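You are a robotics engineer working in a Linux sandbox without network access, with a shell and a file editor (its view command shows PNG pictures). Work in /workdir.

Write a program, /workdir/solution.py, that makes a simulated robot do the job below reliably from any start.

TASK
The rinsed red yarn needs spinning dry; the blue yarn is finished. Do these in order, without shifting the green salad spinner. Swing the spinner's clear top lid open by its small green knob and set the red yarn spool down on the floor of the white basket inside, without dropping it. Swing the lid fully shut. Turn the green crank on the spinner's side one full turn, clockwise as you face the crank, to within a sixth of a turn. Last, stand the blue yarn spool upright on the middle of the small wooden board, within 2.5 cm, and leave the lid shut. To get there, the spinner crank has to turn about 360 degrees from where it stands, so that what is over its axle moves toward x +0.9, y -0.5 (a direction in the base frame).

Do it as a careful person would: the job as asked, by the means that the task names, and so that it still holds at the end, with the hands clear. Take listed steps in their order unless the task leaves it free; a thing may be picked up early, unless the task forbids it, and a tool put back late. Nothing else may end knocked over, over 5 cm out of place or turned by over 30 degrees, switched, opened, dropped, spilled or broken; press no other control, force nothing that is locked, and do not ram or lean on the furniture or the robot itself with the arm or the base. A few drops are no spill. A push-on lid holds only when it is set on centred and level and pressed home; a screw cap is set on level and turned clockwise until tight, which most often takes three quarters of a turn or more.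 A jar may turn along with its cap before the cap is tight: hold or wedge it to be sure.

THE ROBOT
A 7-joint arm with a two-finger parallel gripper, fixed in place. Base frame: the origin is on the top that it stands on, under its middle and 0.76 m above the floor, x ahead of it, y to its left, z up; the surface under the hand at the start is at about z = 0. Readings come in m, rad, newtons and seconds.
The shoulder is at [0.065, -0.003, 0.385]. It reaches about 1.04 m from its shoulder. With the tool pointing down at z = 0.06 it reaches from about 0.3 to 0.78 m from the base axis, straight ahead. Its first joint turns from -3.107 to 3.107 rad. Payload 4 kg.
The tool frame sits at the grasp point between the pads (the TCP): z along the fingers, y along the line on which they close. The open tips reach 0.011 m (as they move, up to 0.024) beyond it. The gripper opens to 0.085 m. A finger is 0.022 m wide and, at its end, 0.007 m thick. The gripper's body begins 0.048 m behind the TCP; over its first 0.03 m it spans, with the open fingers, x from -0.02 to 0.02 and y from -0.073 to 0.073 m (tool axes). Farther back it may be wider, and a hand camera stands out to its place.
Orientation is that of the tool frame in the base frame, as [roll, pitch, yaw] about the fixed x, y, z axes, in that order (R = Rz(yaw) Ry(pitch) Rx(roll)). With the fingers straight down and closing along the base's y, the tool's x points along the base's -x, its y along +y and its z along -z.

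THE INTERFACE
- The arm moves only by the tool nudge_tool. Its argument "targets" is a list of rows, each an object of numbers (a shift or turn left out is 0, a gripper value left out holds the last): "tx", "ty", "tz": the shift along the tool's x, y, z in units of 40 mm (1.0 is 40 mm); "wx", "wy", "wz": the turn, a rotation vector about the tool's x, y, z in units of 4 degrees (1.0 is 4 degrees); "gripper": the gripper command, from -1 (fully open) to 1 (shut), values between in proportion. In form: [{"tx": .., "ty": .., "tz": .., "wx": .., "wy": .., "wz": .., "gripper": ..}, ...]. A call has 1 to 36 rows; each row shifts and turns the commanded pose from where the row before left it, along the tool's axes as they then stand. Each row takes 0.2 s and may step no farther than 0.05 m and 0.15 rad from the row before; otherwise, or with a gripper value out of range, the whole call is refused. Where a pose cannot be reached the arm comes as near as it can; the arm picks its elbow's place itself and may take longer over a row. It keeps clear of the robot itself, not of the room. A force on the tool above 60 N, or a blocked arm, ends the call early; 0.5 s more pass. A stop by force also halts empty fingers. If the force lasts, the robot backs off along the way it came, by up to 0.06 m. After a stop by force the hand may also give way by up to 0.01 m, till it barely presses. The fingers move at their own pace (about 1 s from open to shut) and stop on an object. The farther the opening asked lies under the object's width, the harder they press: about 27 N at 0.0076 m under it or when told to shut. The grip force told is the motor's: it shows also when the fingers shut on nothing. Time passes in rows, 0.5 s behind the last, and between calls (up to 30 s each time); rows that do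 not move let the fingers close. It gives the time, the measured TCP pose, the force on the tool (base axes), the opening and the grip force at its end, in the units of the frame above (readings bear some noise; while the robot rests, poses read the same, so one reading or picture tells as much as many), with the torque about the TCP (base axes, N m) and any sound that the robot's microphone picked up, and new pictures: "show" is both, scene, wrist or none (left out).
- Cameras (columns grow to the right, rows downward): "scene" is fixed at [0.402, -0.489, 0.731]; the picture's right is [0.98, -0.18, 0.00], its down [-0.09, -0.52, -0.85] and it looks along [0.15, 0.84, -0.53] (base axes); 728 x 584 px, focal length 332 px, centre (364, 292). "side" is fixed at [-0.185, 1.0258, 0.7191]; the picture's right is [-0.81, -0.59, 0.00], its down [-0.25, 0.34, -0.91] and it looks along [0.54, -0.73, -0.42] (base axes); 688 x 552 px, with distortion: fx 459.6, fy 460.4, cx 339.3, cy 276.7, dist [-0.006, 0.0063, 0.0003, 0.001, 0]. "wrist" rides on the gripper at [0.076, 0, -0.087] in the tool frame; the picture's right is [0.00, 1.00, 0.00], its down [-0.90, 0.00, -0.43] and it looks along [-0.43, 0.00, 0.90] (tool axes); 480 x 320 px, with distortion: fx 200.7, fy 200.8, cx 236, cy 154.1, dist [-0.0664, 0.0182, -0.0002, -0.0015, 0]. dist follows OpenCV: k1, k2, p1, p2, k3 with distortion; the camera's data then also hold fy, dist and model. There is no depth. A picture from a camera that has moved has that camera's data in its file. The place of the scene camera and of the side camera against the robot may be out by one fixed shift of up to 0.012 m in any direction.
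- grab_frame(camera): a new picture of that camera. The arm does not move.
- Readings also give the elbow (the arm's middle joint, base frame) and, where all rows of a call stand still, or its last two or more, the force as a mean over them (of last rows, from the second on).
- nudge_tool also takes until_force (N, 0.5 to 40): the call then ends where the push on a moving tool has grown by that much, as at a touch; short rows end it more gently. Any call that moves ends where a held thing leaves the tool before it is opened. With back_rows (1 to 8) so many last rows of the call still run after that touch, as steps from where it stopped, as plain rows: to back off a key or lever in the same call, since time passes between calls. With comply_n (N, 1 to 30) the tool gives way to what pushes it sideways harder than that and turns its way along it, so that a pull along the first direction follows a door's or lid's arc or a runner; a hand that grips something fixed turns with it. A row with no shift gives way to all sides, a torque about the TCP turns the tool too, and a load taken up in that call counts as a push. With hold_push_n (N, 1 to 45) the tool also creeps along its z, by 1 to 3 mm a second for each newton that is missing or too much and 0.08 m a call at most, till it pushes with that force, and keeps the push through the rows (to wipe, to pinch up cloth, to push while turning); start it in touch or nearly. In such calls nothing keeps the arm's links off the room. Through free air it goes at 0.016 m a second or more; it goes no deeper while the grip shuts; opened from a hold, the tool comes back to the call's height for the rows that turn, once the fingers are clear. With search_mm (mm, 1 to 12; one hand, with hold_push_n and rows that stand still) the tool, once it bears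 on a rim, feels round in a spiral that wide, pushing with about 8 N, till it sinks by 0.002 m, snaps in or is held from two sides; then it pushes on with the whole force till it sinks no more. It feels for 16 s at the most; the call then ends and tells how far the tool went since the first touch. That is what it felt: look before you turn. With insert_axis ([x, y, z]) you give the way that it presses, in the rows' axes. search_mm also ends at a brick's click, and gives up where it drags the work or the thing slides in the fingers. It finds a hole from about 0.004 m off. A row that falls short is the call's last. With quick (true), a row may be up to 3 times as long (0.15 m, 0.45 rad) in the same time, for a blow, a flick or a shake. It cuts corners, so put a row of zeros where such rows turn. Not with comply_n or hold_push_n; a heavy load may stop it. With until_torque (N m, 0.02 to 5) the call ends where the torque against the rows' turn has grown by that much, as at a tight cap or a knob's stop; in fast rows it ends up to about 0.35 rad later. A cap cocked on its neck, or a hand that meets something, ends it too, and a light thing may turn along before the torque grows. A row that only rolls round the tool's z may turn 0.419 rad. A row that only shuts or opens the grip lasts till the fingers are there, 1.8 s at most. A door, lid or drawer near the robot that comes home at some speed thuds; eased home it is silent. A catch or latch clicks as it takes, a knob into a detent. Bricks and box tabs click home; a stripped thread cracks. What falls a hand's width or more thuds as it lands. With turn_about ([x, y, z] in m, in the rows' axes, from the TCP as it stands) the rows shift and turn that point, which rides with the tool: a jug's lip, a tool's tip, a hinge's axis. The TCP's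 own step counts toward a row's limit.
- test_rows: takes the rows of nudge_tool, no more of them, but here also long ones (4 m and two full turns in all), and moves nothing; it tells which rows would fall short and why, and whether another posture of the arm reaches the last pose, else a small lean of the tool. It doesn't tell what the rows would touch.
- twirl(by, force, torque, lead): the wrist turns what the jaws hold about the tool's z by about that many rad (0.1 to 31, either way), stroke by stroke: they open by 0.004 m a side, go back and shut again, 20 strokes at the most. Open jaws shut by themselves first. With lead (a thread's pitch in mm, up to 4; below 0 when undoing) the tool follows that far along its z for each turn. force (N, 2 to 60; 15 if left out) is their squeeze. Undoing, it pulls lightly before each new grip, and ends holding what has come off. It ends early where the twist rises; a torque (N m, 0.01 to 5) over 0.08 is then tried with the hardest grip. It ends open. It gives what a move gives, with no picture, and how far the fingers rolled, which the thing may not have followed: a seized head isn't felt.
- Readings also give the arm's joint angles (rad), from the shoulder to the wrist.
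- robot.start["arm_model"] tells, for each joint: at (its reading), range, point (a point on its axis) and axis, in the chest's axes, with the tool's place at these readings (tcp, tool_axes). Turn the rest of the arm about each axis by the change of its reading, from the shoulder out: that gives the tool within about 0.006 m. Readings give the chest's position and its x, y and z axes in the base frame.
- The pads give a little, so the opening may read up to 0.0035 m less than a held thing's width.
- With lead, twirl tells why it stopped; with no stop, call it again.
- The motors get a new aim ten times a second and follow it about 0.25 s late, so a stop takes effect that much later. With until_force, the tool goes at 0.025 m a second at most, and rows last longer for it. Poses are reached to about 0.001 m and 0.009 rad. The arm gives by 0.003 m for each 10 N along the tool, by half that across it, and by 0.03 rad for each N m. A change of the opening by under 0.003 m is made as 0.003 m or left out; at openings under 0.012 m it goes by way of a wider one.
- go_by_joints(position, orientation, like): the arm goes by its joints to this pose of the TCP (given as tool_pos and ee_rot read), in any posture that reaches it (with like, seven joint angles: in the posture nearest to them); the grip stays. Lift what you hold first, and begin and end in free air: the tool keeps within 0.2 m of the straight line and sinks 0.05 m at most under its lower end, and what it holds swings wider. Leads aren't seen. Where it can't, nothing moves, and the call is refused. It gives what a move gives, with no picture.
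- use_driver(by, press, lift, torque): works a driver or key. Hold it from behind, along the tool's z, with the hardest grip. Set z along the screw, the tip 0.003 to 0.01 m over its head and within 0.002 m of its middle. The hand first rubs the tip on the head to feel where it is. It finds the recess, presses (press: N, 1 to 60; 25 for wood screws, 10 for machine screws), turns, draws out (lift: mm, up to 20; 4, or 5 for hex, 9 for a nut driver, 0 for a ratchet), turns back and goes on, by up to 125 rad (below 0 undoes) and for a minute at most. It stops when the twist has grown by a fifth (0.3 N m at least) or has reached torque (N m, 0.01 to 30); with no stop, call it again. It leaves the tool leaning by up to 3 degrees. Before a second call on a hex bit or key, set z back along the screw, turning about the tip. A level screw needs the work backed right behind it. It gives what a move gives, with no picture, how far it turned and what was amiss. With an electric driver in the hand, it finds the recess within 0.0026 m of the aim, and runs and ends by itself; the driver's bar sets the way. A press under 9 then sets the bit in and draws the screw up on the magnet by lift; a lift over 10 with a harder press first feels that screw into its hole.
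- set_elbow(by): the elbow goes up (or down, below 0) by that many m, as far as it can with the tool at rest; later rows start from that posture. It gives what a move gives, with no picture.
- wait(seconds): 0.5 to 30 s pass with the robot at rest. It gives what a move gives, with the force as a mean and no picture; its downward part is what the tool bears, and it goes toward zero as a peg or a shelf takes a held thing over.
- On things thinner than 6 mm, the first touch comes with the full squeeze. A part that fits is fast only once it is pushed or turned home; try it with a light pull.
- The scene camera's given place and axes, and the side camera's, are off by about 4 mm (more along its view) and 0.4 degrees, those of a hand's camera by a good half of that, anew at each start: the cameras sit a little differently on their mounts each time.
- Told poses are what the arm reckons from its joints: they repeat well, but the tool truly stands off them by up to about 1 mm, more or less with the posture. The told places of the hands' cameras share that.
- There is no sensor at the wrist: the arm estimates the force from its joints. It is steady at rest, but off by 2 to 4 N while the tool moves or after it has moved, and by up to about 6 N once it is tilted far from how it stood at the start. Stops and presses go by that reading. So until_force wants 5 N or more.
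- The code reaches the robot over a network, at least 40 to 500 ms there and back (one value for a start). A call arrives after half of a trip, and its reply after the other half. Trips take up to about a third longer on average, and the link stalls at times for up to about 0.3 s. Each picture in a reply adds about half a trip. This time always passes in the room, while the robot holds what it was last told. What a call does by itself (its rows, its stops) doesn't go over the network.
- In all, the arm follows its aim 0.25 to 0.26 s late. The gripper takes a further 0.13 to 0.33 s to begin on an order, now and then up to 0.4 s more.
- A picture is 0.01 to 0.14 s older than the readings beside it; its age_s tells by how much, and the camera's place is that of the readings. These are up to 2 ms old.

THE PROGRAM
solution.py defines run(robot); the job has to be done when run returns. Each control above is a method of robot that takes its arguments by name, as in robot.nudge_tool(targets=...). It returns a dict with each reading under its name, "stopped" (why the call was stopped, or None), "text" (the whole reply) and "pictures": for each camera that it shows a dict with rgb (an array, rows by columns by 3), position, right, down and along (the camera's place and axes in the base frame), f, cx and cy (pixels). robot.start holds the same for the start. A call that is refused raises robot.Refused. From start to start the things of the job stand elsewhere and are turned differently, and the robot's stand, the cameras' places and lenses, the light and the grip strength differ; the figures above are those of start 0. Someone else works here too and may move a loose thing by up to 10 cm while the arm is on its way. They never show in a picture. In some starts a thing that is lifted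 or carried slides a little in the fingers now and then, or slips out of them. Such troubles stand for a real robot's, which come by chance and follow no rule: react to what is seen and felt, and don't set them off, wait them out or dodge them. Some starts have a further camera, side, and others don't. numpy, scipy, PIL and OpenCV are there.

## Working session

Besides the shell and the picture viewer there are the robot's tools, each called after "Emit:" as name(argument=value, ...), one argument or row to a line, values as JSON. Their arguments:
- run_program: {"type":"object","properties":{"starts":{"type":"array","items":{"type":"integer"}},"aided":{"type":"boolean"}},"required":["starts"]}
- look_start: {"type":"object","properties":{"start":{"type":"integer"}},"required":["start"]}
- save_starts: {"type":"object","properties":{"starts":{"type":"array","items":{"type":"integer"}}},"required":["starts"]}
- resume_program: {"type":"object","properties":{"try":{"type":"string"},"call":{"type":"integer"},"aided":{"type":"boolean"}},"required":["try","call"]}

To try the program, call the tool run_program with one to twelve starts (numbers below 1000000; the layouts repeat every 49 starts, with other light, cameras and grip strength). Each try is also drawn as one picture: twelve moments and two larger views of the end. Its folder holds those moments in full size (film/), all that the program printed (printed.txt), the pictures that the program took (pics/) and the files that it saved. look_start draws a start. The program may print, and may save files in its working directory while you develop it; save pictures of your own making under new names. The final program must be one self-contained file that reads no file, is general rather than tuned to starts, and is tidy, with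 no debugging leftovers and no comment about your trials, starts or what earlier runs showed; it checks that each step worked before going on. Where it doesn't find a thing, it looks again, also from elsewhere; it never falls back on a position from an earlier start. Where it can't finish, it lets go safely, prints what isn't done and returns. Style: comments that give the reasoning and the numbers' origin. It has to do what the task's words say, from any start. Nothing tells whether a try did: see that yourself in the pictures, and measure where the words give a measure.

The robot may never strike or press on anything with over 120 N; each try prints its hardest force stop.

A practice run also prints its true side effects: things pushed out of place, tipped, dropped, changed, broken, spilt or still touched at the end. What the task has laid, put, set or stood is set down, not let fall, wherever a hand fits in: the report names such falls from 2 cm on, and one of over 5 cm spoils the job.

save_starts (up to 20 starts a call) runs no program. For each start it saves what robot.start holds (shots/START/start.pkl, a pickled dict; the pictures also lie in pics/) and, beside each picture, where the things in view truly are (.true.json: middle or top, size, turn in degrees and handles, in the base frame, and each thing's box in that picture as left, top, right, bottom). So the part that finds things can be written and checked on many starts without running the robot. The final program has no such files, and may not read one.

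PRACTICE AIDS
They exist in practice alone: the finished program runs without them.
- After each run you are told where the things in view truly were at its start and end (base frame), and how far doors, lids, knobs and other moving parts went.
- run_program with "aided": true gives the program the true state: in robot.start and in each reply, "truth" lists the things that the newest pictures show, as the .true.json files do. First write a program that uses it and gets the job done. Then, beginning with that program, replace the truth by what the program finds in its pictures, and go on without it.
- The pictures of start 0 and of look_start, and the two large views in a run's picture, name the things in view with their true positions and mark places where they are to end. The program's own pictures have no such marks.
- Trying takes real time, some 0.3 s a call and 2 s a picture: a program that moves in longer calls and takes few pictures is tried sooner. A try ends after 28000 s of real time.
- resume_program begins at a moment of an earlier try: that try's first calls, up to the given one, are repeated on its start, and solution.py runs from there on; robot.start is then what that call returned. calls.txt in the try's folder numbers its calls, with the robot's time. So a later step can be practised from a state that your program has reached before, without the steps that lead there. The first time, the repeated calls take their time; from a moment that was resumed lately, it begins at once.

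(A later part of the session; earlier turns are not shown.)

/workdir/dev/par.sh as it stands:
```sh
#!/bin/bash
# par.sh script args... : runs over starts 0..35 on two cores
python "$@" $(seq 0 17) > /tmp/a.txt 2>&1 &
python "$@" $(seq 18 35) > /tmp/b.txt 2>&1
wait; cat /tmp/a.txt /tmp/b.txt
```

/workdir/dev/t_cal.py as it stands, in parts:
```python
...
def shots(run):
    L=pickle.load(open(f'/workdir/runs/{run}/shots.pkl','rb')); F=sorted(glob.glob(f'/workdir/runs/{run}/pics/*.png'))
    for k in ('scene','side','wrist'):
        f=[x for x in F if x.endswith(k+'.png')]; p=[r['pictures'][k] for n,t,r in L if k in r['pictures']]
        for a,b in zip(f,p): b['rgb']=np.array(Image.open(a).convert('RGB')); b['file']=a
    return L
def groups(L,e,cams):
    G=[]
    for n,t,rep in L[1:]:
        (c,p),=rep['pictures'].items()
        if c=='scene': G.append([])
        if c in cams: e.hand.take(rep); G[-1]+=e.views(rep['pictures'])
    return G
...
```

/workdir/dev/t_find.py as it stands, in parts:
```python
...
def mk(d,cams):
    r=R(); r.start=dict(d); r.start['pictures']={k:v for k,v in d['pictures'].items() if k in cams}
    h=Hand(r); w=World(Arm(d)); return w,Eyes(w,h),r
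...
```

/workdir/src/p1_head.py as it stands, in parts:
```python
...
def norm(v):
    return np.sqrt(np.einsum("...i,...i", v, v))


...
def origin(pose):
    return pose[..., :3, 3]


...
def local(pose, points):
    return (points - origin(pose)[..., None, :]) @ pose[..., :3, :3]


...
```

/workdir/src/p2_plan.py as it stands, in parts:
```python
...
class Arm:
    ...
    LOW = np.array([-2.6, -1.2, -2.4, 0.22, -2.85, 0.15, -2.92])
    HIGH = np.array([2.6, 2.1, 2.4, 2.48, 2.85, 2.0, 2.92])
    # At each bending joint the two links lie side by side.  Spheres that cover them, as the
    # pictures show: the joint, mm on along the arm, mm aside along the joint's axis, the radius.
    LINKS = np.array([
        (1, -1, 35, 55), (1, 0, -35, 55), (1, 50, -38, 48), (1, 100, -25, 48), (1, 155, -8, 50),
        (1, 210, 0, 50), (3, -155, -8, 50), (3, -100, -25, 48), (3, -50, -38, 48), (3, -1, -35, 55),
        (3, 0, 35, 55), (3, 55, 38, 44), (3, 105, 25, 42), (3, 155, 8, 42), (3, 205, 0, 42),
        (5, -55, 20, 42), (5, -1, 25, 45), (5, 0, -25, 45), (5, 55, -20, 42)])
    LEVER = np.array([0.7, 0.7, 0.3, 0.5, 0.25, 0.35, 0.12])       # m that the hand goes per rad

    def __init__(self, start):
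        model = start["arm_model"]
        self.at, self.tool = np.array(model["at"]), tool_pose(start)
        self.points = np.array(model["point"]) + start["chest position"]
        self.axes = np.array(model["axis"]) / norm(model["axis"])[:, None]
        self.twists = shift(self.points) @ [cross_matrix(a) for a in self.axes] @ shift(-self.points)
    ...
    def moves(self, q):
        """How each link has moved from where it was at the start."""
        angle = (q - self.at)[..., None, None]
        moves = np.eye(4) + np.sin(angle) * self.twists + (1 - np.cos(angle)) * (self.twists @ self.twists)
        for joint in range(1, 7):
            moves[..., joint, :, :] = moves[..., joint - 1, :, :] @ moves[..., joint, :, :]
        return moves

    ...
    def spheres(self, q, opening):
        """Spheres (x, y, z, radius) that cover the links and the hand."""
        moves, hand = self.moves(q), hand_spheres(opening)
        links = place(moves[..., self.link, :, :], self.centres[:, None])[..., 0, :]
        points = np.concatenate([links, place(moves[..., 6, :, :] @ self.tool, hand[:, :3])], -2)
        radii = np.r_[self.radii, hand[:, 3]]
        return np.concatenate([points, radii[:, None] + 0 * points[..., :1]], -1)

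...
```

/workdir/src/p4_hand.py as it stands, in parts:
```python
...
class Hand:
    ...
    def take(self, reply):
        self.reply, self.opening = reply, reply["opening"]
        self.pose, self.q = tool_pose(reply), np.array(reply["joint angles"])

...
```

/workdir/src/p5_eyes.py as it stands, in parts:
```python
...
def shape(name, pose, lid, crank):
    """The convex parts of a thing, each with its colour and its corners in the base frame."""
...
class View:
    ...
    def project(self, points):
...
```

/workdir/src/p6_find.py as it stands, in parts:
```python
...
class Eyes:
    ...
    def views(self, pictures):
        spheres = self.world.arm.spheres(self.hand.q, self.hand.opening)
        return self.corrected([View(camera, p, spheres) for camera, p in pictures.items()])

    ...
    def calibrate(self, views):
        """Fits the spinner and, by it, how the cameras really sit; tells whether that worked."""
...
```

View /tmp/ov.png

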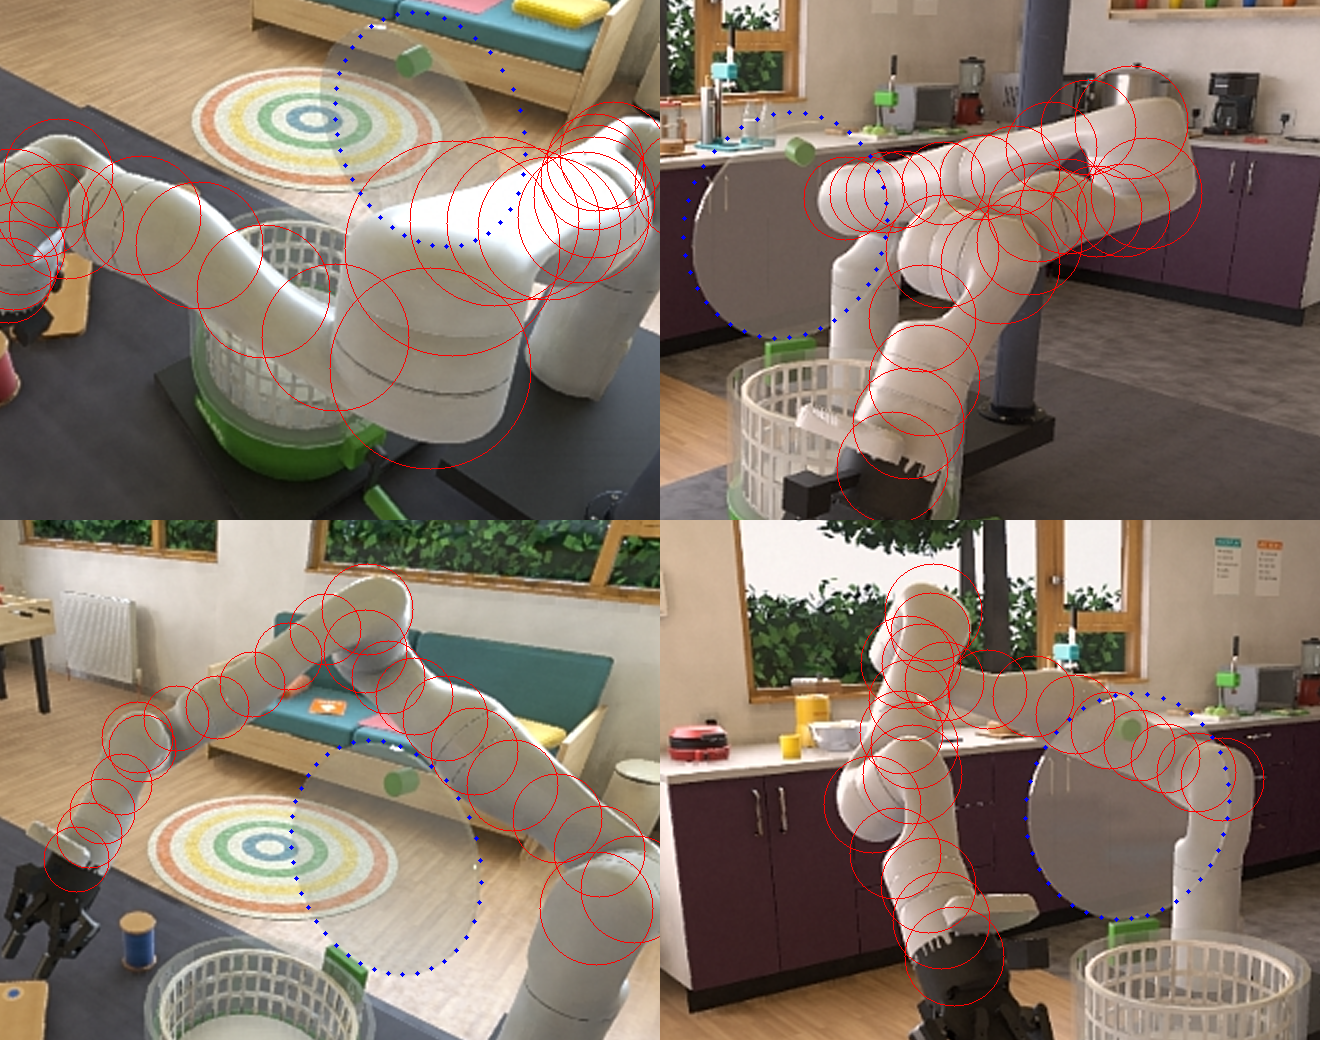

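```bash
cd /workdir/dev; cat > overlay2.py <<'E'
from t_cal import *
run=sys.argv[1]; L=shots(run); w,e,r=mk(L[0][2],['scene','wrist','side']); G=groups(L[:16],e,['scene','wrist','side']); V=[]
for g in G[:5]: V+=g; e.calibrate(V)
out=[]
for m,t,rep in L:
    if 'wrist' in rep['pictures']: continue
    e.hand.take(rep); v=e.views(rep['pictures'])[0]; S=w.arm.spheres(e.hand.q,e.hand.opening)[14:19]
    ax=w.arm.moves(e.hand.q)[5][:3,:3]@w.arm.axes[5]; d=S[2,:3]-origin(v.pose); dist=norm(d); d/=dist
    P=v.project(S[:,:3]); z=local(v.pose,S[:,:3]); c=(P[2]*4).astype(int)
    if abs(ax@d)>.25 or not(250<c[0]<v.picture['rgb'].shape[1]*4-250 and 250<c[1]<v.picture['rgb'].shape[0]*4-250): continue
    im=cv2.resize(v.picture['rgb'],None,fx=4,fy=4,interpolation=cv2.INTER_CUBIC)
    for p,s,zz,col in zip(P,S,z,[(0,0,0),(255,0,0),(255,0,0),(0,0,255),(0,0,255)]): cv2.circle(im,tuple((p*4+1.5).astype(int)),int(4*v.picture['f']*s[3]/zz[2]),col,1)
    out.append(im[c[1]-220:c[1]+220,c[0]-220:c[0]+220])
print(len(out)); out=[out[i] for i in np.linspace(0,len(out)-1,6).astype(int)]
Image.fromarray(np.vstack([np.hstack(out[i:i+3]) for i in range(0,len(out),3)])).save('/tmp/ov.png')
E
python overlay2.py 016_start32
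```

```text
7
```

View /tmp/ov.png

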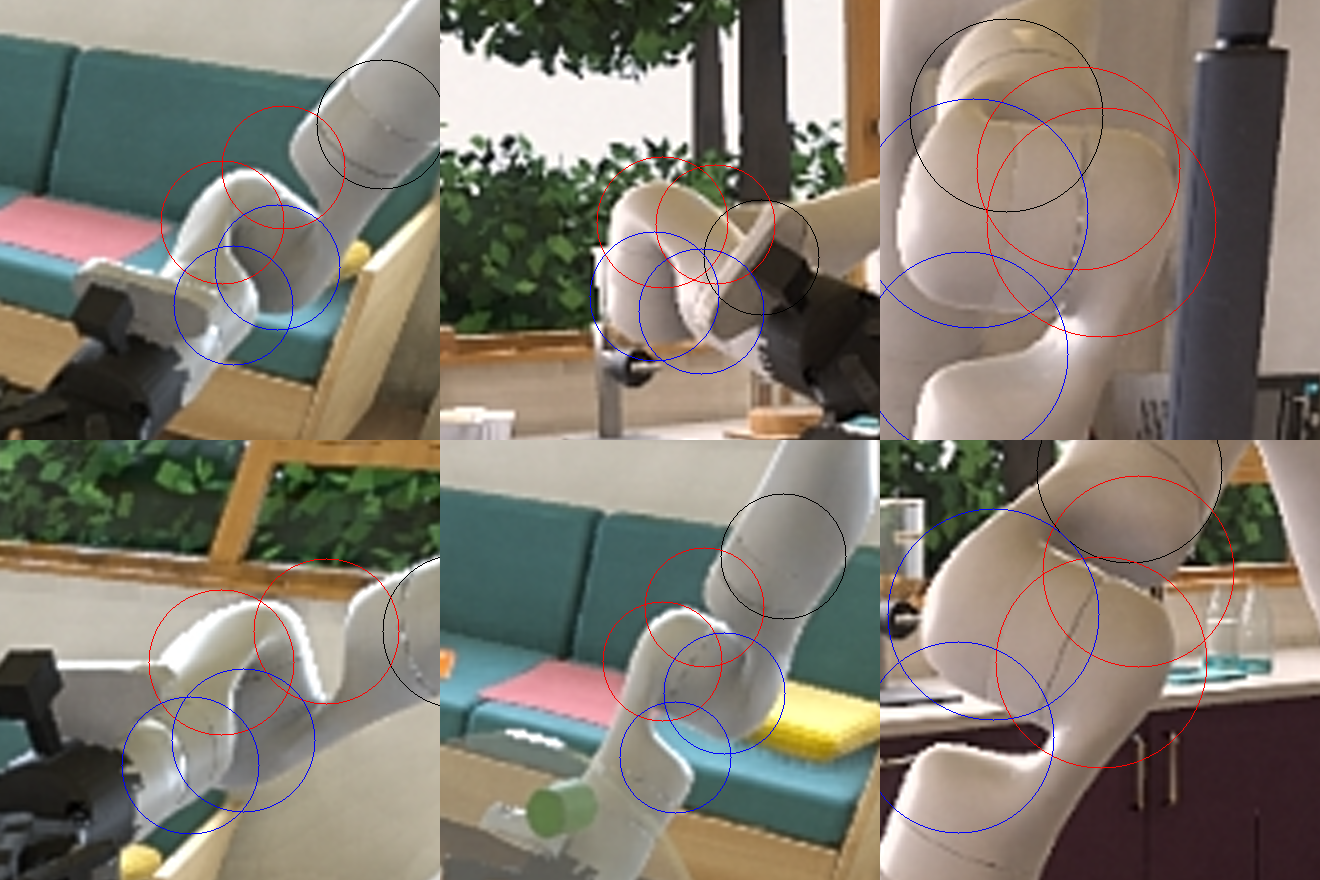

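```bash
cd /workdir; sed -i 's/(5, -55, 20, 42), (5, -1, 25, 45), (5, 0, -25, 45), (5, 55, -20, 42)/(5, -55, -12, 42), (5, -1, -20, 45), (5, 0, 20, 45), (5, 55, 12, 42)/' src/p2_plan.py; cd dev; time ./par.sh t_plan1.py lksc | cut -c1-260
```

```text
0 11s L0.6/1 L1.2/2 L3.7/1 L5.7/2 lid[-44  91  -5  26  71] 3.6/2 red q3 6 tilt -6 0.5/1/2 lid[-29   0  -5  73  40] 2.9/4 
     crank 60(52,0.5/3) 120(34,0.3/3) 180(17,0.2/2) 240(18,0.1/2) 300(33,0.2/2) 359(42,0.5/2) blu q3 -6 tilt -8 0.4/1/1
1 11s L0.7/1 L1.6/2 L4.3/1 L6.0/2 lid[-18  92 -66  -1  -1] 1.2/2 red q3 -9 tilt 7 0.7/1/2 lid[-21   0 -15   0   0] 1.3/4 
     crank 53(79,1.8/3) 113(76,0.8/3) 166(-74,1.2/3) 218(82,1.3/3) 267(-59,1.7/3) 327(73,0.8/3) 354(72,1.0/2) blu q3 -5 tilt -16 0.6/1/2
2 10s L0.6/1 L1.2/2 L3.9/1 L5.7/1 lid[  7  92   6 -42 -57] 2.2/2 red q3 0 tilt 9 0.6/1/2 lid[-23   0   3 -61 -61] 2.2/2 
     crank 60(68,0.6/3) 120(55,0.3/2) 180(62,0.4/2) 240(62,0.4/2) 300(66,0.5/2) 357(75,1.2/3) blu q3 11 tilt -13 0.5/1/1
3 11s L0.8/1 L1.5/2 L3.9/1 L5.2/2 lid[-20  92 -11 -50 -51] 2.2/2 red q3 30 tilt -7 1.0/1/2 lid[-24   0 -11 -45 -44] 2.5/3 
     crank 60(49,0.6/3) 120(43,0.1/1) 180(26,0.2/2) 240(26,0.2/2) 300(34,0.3/2) 360(-44,0.5/2) blu q3 -6 tilt 13 0.5/1/1
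4 11s L0.6/2 L1.3/2 L3.9/2 L5.2/2 lid[ -6  92  29  -2 -13] 1.6/2 red q3 -32 tilt 35 3.0/1/2 lid[-10   0 -10 -14 -13] 1.6/4 
     crank 60(56,0.5/3) 120(40,0.2/2) 180(26,0.2/2) 240(18,0.2/2) 300(34,0.3/2) 359(50,0.8/2) blu q3 3 tilt 24 0.6/1/2
5 12s L0.6/1 L1.3/2 L4.0/2 L5.5/2 lid[-22  92 -31   5   5] 1.3/2 red q3 -30 tilt 15 1.0/1/3 lid[-31   0  -8  10   9] 1.5/3 
     crank 56(90,1.9/3) 116(89,0.6/2) 176(84,0.6/3) 236(84,0.9/3) 296(-70,1.2/2) 345(79,1.5/2) 360(80,1.0/1) blu q3 -10 tilt -19 0.6/1/2
6 50s L1.4/2 L2.4/3 L5.2/2 L7.3/2 lid[   0   92 -180   54   59] 2.4/2 red q3 -17 tilt 24 1.8/1/2 lid[ 22   0 157  52  51] 2.3/3 
     crank 24(107,5.1/3) 59(107,2.9/2) 105(114,1.9/2) 143(111,2.3/2) 170(106,2.7/2) 187(105,3.4/1) 202(104,4.0/1) 217(104,4.6/1) 229(103,5.5/1) 243(103,5.9/1) 251(103,6.8/1) 260(137,7.8/4) 271(137,7.3/2) 280(136,7.3/2) 288(136,7.7/2) 296(135,8.2/1) !!!! the ar
7 10s L0.6/1 L1.4/2 L3.8/1 L5.5/2 lid[  -1   91 -113   49   53] 2.2/2 red q3 -6 tilt -3 0.4/1/2 lid[  -7    0 -130   42   41] 1.8/3 
     crank 60(84,1.0/3) 120(86,0.5/2) 177(88,0.7/2) 237(86,0.4/3) 297(83,0.5/3) 357(82,0.7/3) blu q3 -3 tilt -9 0.4/1/1
8 10s L1.2/1 L2.3/2 L5.4/2 L7.4/2 lid[12 91 -1 51 70] 3.0/2 red q3 27 tilt 30 2.2/1/3 lid[22  0 -6 74 72] 2.8/3 
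     crank 60(61,0.7/3) 120(48,0.6/2) 180(42,0.6/2) 240(32,0.6/2) 300(42,0.8/2) 360(-67,1.2/2) blu q3 7 tilt 29 1.3/1/1
9 11s L0.6/1 L1.5/2 L3.5/2 L5.5/2 lid[ 21  92  -4 -58 -77] 3.2/2 red q3 5 tilt 9 0.7/1/2 lid[ 14   0  -1 -78 -68] 3.1/3 
     crank 60(78,0.9/4) 116(71,0.6/3) 176(69,0.3/2) 236(68,0.2/2) 296(67,0.2/2) 356(67,0.4/2) blu q3 7 tilt 18 0.5/1/1
10 13s L0.6/1 L1.2/2 L3.7/1 L5.7/2 lid[  9  92 -17 -25 -41] 2.1/3 red q3 -8 tilt 5 0.5/1/2 lid[  24    0 -172   42   20] 2.1/3 
     crank 52(96,2.8/3) 99(102,1.3/3) 138(102,1.8/3) 186(96,2.0/2) 231(96,2.9/2) 281(96,2.6/3) 307(95,3.9/3) 350(95,4.3/3) blu q3 4 tilt 12 0.4/1/2
11 11s L0.6/1 L1.2/2 L3.8/1 L5.7/1 lid[  41   91 -150    5   60] 3.1/2 red q3 29 tilt 7 0.8/1/3 lid[  31    0 -171   56    8] 2.7/3 
     crank 60(80,0.8/3) 120(72,0.3/3) 180(75,0.2/2) 240(74,0.2/2) 300(75,0.2/2) 360(72,0.4/2) blu q3 8 tilt 23 0.6/1/1
12 10s L0.7/1 L1.2/2 L3.7/1 L5.4/2 lid[ 32  91 -19 -17 -36] 2.4/2 red q3 0 tilt 0 0.4/1/2 lid[  11    0 -138   51   26] 2.2/4 
     crank 58(83,1.0/3) 118(81,0.3/3) 178(81,0.3/2) 238(83,0.3/2) 298(79,0.4/2) 358(79,0.5/2) blu q3 6 tilt 27 0.7/1/2
13 11s L0.6/2 L1.2/2 L3.9/1 L6.0/3 lid[ -1  92 -51 -25 -25] 1.5/2 red q3 13 tilt -8 0.9/1/2 lid[-12   0 -55 -17 -17] 1.6/4 
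     crank 60(63,0.5/3) 120(44,0.2/2) 179(31,0.2/2) 239(24,0.2/2) 299(31,0.3/2) 359(-23,0.8/2) blu q3 21 tilt 15 0.9/1/2
14 11s L0.6/1 L1.4/2 L4.0/3 L6.0/2 lid[18 91 17 37 38] 1.8/2 red q3 52 tilt 15 1.2/2/3 lid[  2   0 -10  39  37] 1.7/3 
     crank 60(71,0.5/2) 120(66,0.2/2) 180(-72,0.4/4) 240(-72,0.3/1) 300(-61,0.6/4) 357(73,0.6/2) blu q3 -13 tilt -18 0.5/1/1
15 12s L0.7/1 L1.4/2 L4.2/2 L5.5/3 lid[-29  92  32 -17 -16] 1.5/2 red q3 7 tilt -1 0.5/1/2 lid[-27   0  26 -13 -13] 1.7/3 
     crank 59(41,0.8/2) 119(32,0.3/1) 179(19,0.3/2) 239(27,0.4/2) 299(-45,0.4/2) 359(47,0.5/2) blu q3 19 tilt 20 0.6/1/1
16 10s L0.6/1 L1.2/2 L3.5/1 L6.0/3 lid[ -5  92  12 -13 -21] 1.6/2 red q3 52 tilt 30 2.8/3/2 lid[-23   0  19 -25 -16] 1.9/4 
     crank 60(52,0.5/3) 120(43,0.2/2) 180(28,0.3/2) 240(24,0.2/1) 300(30,0.3/2) 358(44,0.7/2) blu q3 -13 tilt 25 0.7/1/1
17 11s L0.6/1 L1.4/2 L3.7/2 L5.2/3 lid[  33   91 -102    6    7] 1.7/2 red q3 5 tilt 5 0.5/1/2 lid[ 20   0 176   9  10] 1.7/3 
     crank 60(73,0.5/2) 120(75,0.3/3) 180(77,0.4/3) 240(78,0.2/2) 300(74,0.3/3) 360(77,0.7/2) blu q3 30 tilt 18 0.6/1/2
18 11s L0.6/1 L1.2/2 L3.7/1 L5.7/2 lid[  1  92 178 -18 -18] 1.5/2 red q3 0 tilt 3 0.5/1/2 lid[   0    0 -141   -7   -7] 1.6/3 
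     crank 60(74,0.4/3) 120(73,0.2/2) 179(71,0.4/3) 239(71,0.2/2) 299(71,0.3/3) 359(80,1.0/3) blu q3 -1 tilt 25 0.7/1/2
19 11s L0.6/1 L1.2/2 L3.8/1 L6.0/3 lid[  30   92 -153   14   34] 2.1/2 red q3 13 tilt -3 0.5/1/3 lid[ 43   0 176  29  15] 2.0/3 
     crank 60(81,0.8/3) 120(83,0.5/2) 180(82,0.3/2) 240(82,0.3/2) 300(81,0.3/2) 360(77,0.6/3) blu q3 -2 tilt 5 0.4/1/1
20 10s L0.6/1 L1.2/2 L3.8/1 L5.6/1 lid[ -7  92  84 -28 -31] 1.6/1 red q3 -8 tilt 5 0.6/1/2 lid[   5    0 -146   -7   -7] 1.8/3 
     crank 60(74,0.4/3) 120(71,0.2/2) 180(71,0.3/2) 240(73,0.3/3) 300(69,0.3/2) 359(78,1.0/3) blu q3 12 tilt 24 0.7/1/2
21 10s L0.6/1 L1.2/2 L3.8/1 L5.8/1 lid[   2   91 -138    2    3] 1.3/2 red q3 21 tilt 18 0.9/1/2 lid[  21    0 -153    1    1] 1.3/3 
     crank 60(83,0.8/3) 120(82,0.4/2) 180(81,0.5/2) 240(82,0.3/2) 300(84,0.3/2) 358(87,1.3/3) blu q3 4 tilt 26 0.7/1/2
22 10s L0.6/1 L1.2/2 L3.5/1 L5.8/1 lid[ 27  92  81 -23 -25] 1.9/2 red q3 18 tilt 12 0.9/1/2 lid[  -9    0 -125   33   33] 1.8/3 
     crank 60(76,0.5/3) 120(76,0.2/3) 180(78,0.3/2) 240(80,0.3/3) 300(78,0.3/3) 360(78,0.6/2) blu q3 -6 tilt 25 0.6/1/1
23 13s L1.1/2 L1.3/2 L4.0/1 L5.2/1 lid[-54  92 -20  -6  -6] 1.5/1 red q3 -67 tilt 9 1.6/1/2 lid[-24   0  16  -4  -5] 1.4/3 
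     crank 44(76,2.5/3)[-2.3 -0.9 -2.8] 104(42,0.6/3)[-4.2 -2.1 -2.4] 164(43,0.6/2)[-0.2 -0.2 -1.8] 219(57,1.2/2)[-1.2 -0.6  1.4] 273(75,1.5/2) 320(75,1.8/2) 360(81,1.0/2)[3.5 1.9 2.6] blu q3 -1 tilt 26 0.8/1/2
24 10s L0.6/1 L1.2/2 L4.0/1 L5.8/3 lid[ -8  92 -26   1   1] 1.2/2 red q3 -30 tilt 16 1.0/1/2 lid[-20   0 -11   2   2] 1.3/3 
     crank 58(85,1.4/3) 118(57,0.6/4) 174(-66,0.7/2) 234(59,0.6/3) 293(62,0.6/2) 353(71,0.6/2) blu q3 -8 tilt 30 1.0/1/2
25 10s L0.6/1 L1.6/2 L3.9/2 L6.0/2 lid[-13  92  71  29  19] 1.9/3 red q3 15 tilt 23 1.2/1/3 lid[ 6  0 24 27 27] 1.5/4 
     crank 60(41,0.6/3) 120(33,0.3/2) 180(30,0.3/2) 240(21,0.3/2) 299(41,0.3/2) 358(54,0.4/2) blu q3 12 tilt -6 0.6/1/2
26 10s L0.8/2 L1.4/2 L3.6/3 L5.8/2 lid[-31  92  46  12  12] 1.4/3 red q3 -11 tilt 8 0.7/1/3 lid[-18   0   8   9   9] 1.3/3 
     crank 60(80,1.0/3) 120(48,0.5/2) 180(39,0.4/2) 240(31,0.3/2) 300(56,0.3/2) 360(60,0.4/2) blu q3 11 tilt -17 0.8/1/2
27 9s L0.7/1 L1.2/2 L3.5/1 L5.7/1 lid[ 13  92  74 -26 -51] 2.2/2 red q3 -62 tilt 21 1.6/2/2 lid[ 38   0  62 -61 -23] 2.6/2 
     crank 60(69,0.5/2) 120(55,0.2/2) 180(73,0.4/3) 240(56,0.4/2) 300(56,0.4/2) 360(76,0.9/2) blu q3 1 tilt -15 0.5/1/1
28 10s L0.6/1 L1.3/2 L3.8/3 L5.2/2 lid[ 38  90 165  42  64] 3.4/3 red q3 7 tilt 5 0.6/1/2 lid[ 34   0 164  63  51] 2.6/3 
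     crank 60(83,1.1/3) 120(79,0.4/3) 180(76,0.2/2) 240(77,0.3/2) 300(74,0.3/2) 360(74,0.4/2) blu q3 -7 tilt -15 1.0/2/2
29 10s L0.7/1 L1.5/2 L4.1/1 L6.1/2 lid[ -36   90 -172  -51  -78] 3.8/2 red q3 -13 tilt -6 0.4/1/2 lid[-25   0  -8  77  38] 3.2/3 
     crank 60(60,0.6/3) 120(35,0.3/3) 180(20,0.2/2) 240(25,0.2/2) 300(35,0.2/2) 360(41,0.3/2) blu q3 -18 tilt 19 0.6/1/1
30 9s L0.6/1 L1.2/2 L3.8/1 L5.4/1 lid[  34   92 -123   35   36] 2.0/2 red q3 27 tilt 13 0.8/1/2 lid[ -19    0 -115   38   35] 2.0/3 
     crank 60(74,0.5/3) 120(76,0.2/3) 179(79,0.4/2) 239(79,0.3/3) 299(79,0.3/2) 359(76,0.7/3) blu q3 6 tilt 18 0.4/1/1
31 15s L0.6/1 L1.5/2 L4.2/1 L5.8/3 lid[-59  88 -55   8  92] 7.9/2 red q3 -8 tilt 0 0.4/1/2 lid[   5    0 -103   93    8] 5.9/3 
     crank 60(75,0.7/3) 120(50,0.3/3) 180(58,0.2/2) 240(58,0.2/2) 300(49,0.2/2) 360(48,0.4/2) blu q3 15 tilt 25 0.6/1/1
32 17s L1.1/2 L1.8/2 L4.0/2 L5.8/3 lid[-41  92  33 -14 -14] 1.6/2 red q3 -85 tilt 36 4.3/1/3 lid[-29   0 -10 -15 -15] 1.6/3 
     crank 60(51,1.3/3)[ 0.3 -0.6 -3. ] 118(60,0.6/2)[ 0.3 -0.5 -3. ] 174(56,1.0/2)[-3.1 -1.2 -0.3] 226(62,1.3/2) 257(76,2.2/2) 306(71,2.0/2) 359(74,0.8/2)[1.1 1.  2.9] blu q3 17 tilt 10 0.4/1/1
33 10s L0.8/1 L1.7/1 L4.0/1 L5.7/3 lid[ 33  92  73 -24 -46] 2.4/2 red q3 -30 tilt -6 0.8/1/2 lid[ 16   0  64 -71 -38] 2.6/2 
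     crank 60(61,0.6/2) 120(72,0.4/3) 179(73,0.5/3) 239(74,0.5/2) 299(72,0.6/2) 359(71,0.7/2) blu q3 15 tilt 16 0.5/1/1
34 11s L0.6/1 L1.3/2 L4.1/1 L5.3/2 lid[ 37  92 -89  -3  -3] 1.6/2 red q3 -25 tilt -2 0.5/1/2 lid[  15    0 -152   24   23] 1.6/3 
     crank 60(78,0.6/3) 120(78,0.2/2) 180(80,0.5/3) 240(81,0.2/2) 300(80,0.3/3) 360(78,0.7/3) blu q3 2 tilt 8 0.3/1/1
35 9s L0.7/1 L1.2/2 L3.9/1 L5.3/1 lid[-37  92  22 -43 -46] 1.9/1 red q3 -46 tilt 16 1.3/1/2 lid[-23   0   6 -52 -51] 2.2/3 
     crank 60(58,0.6/3) 120(46,0.4/2) 180(54,0.4/2) 240(55,0.6/2) 300(56,0.5/2) 360(64,0.7/3) blu q3 -2 tilt -20 0.6/1/2
real	3m56.049s
user	6m45.559s
sys	0m21.804s
```

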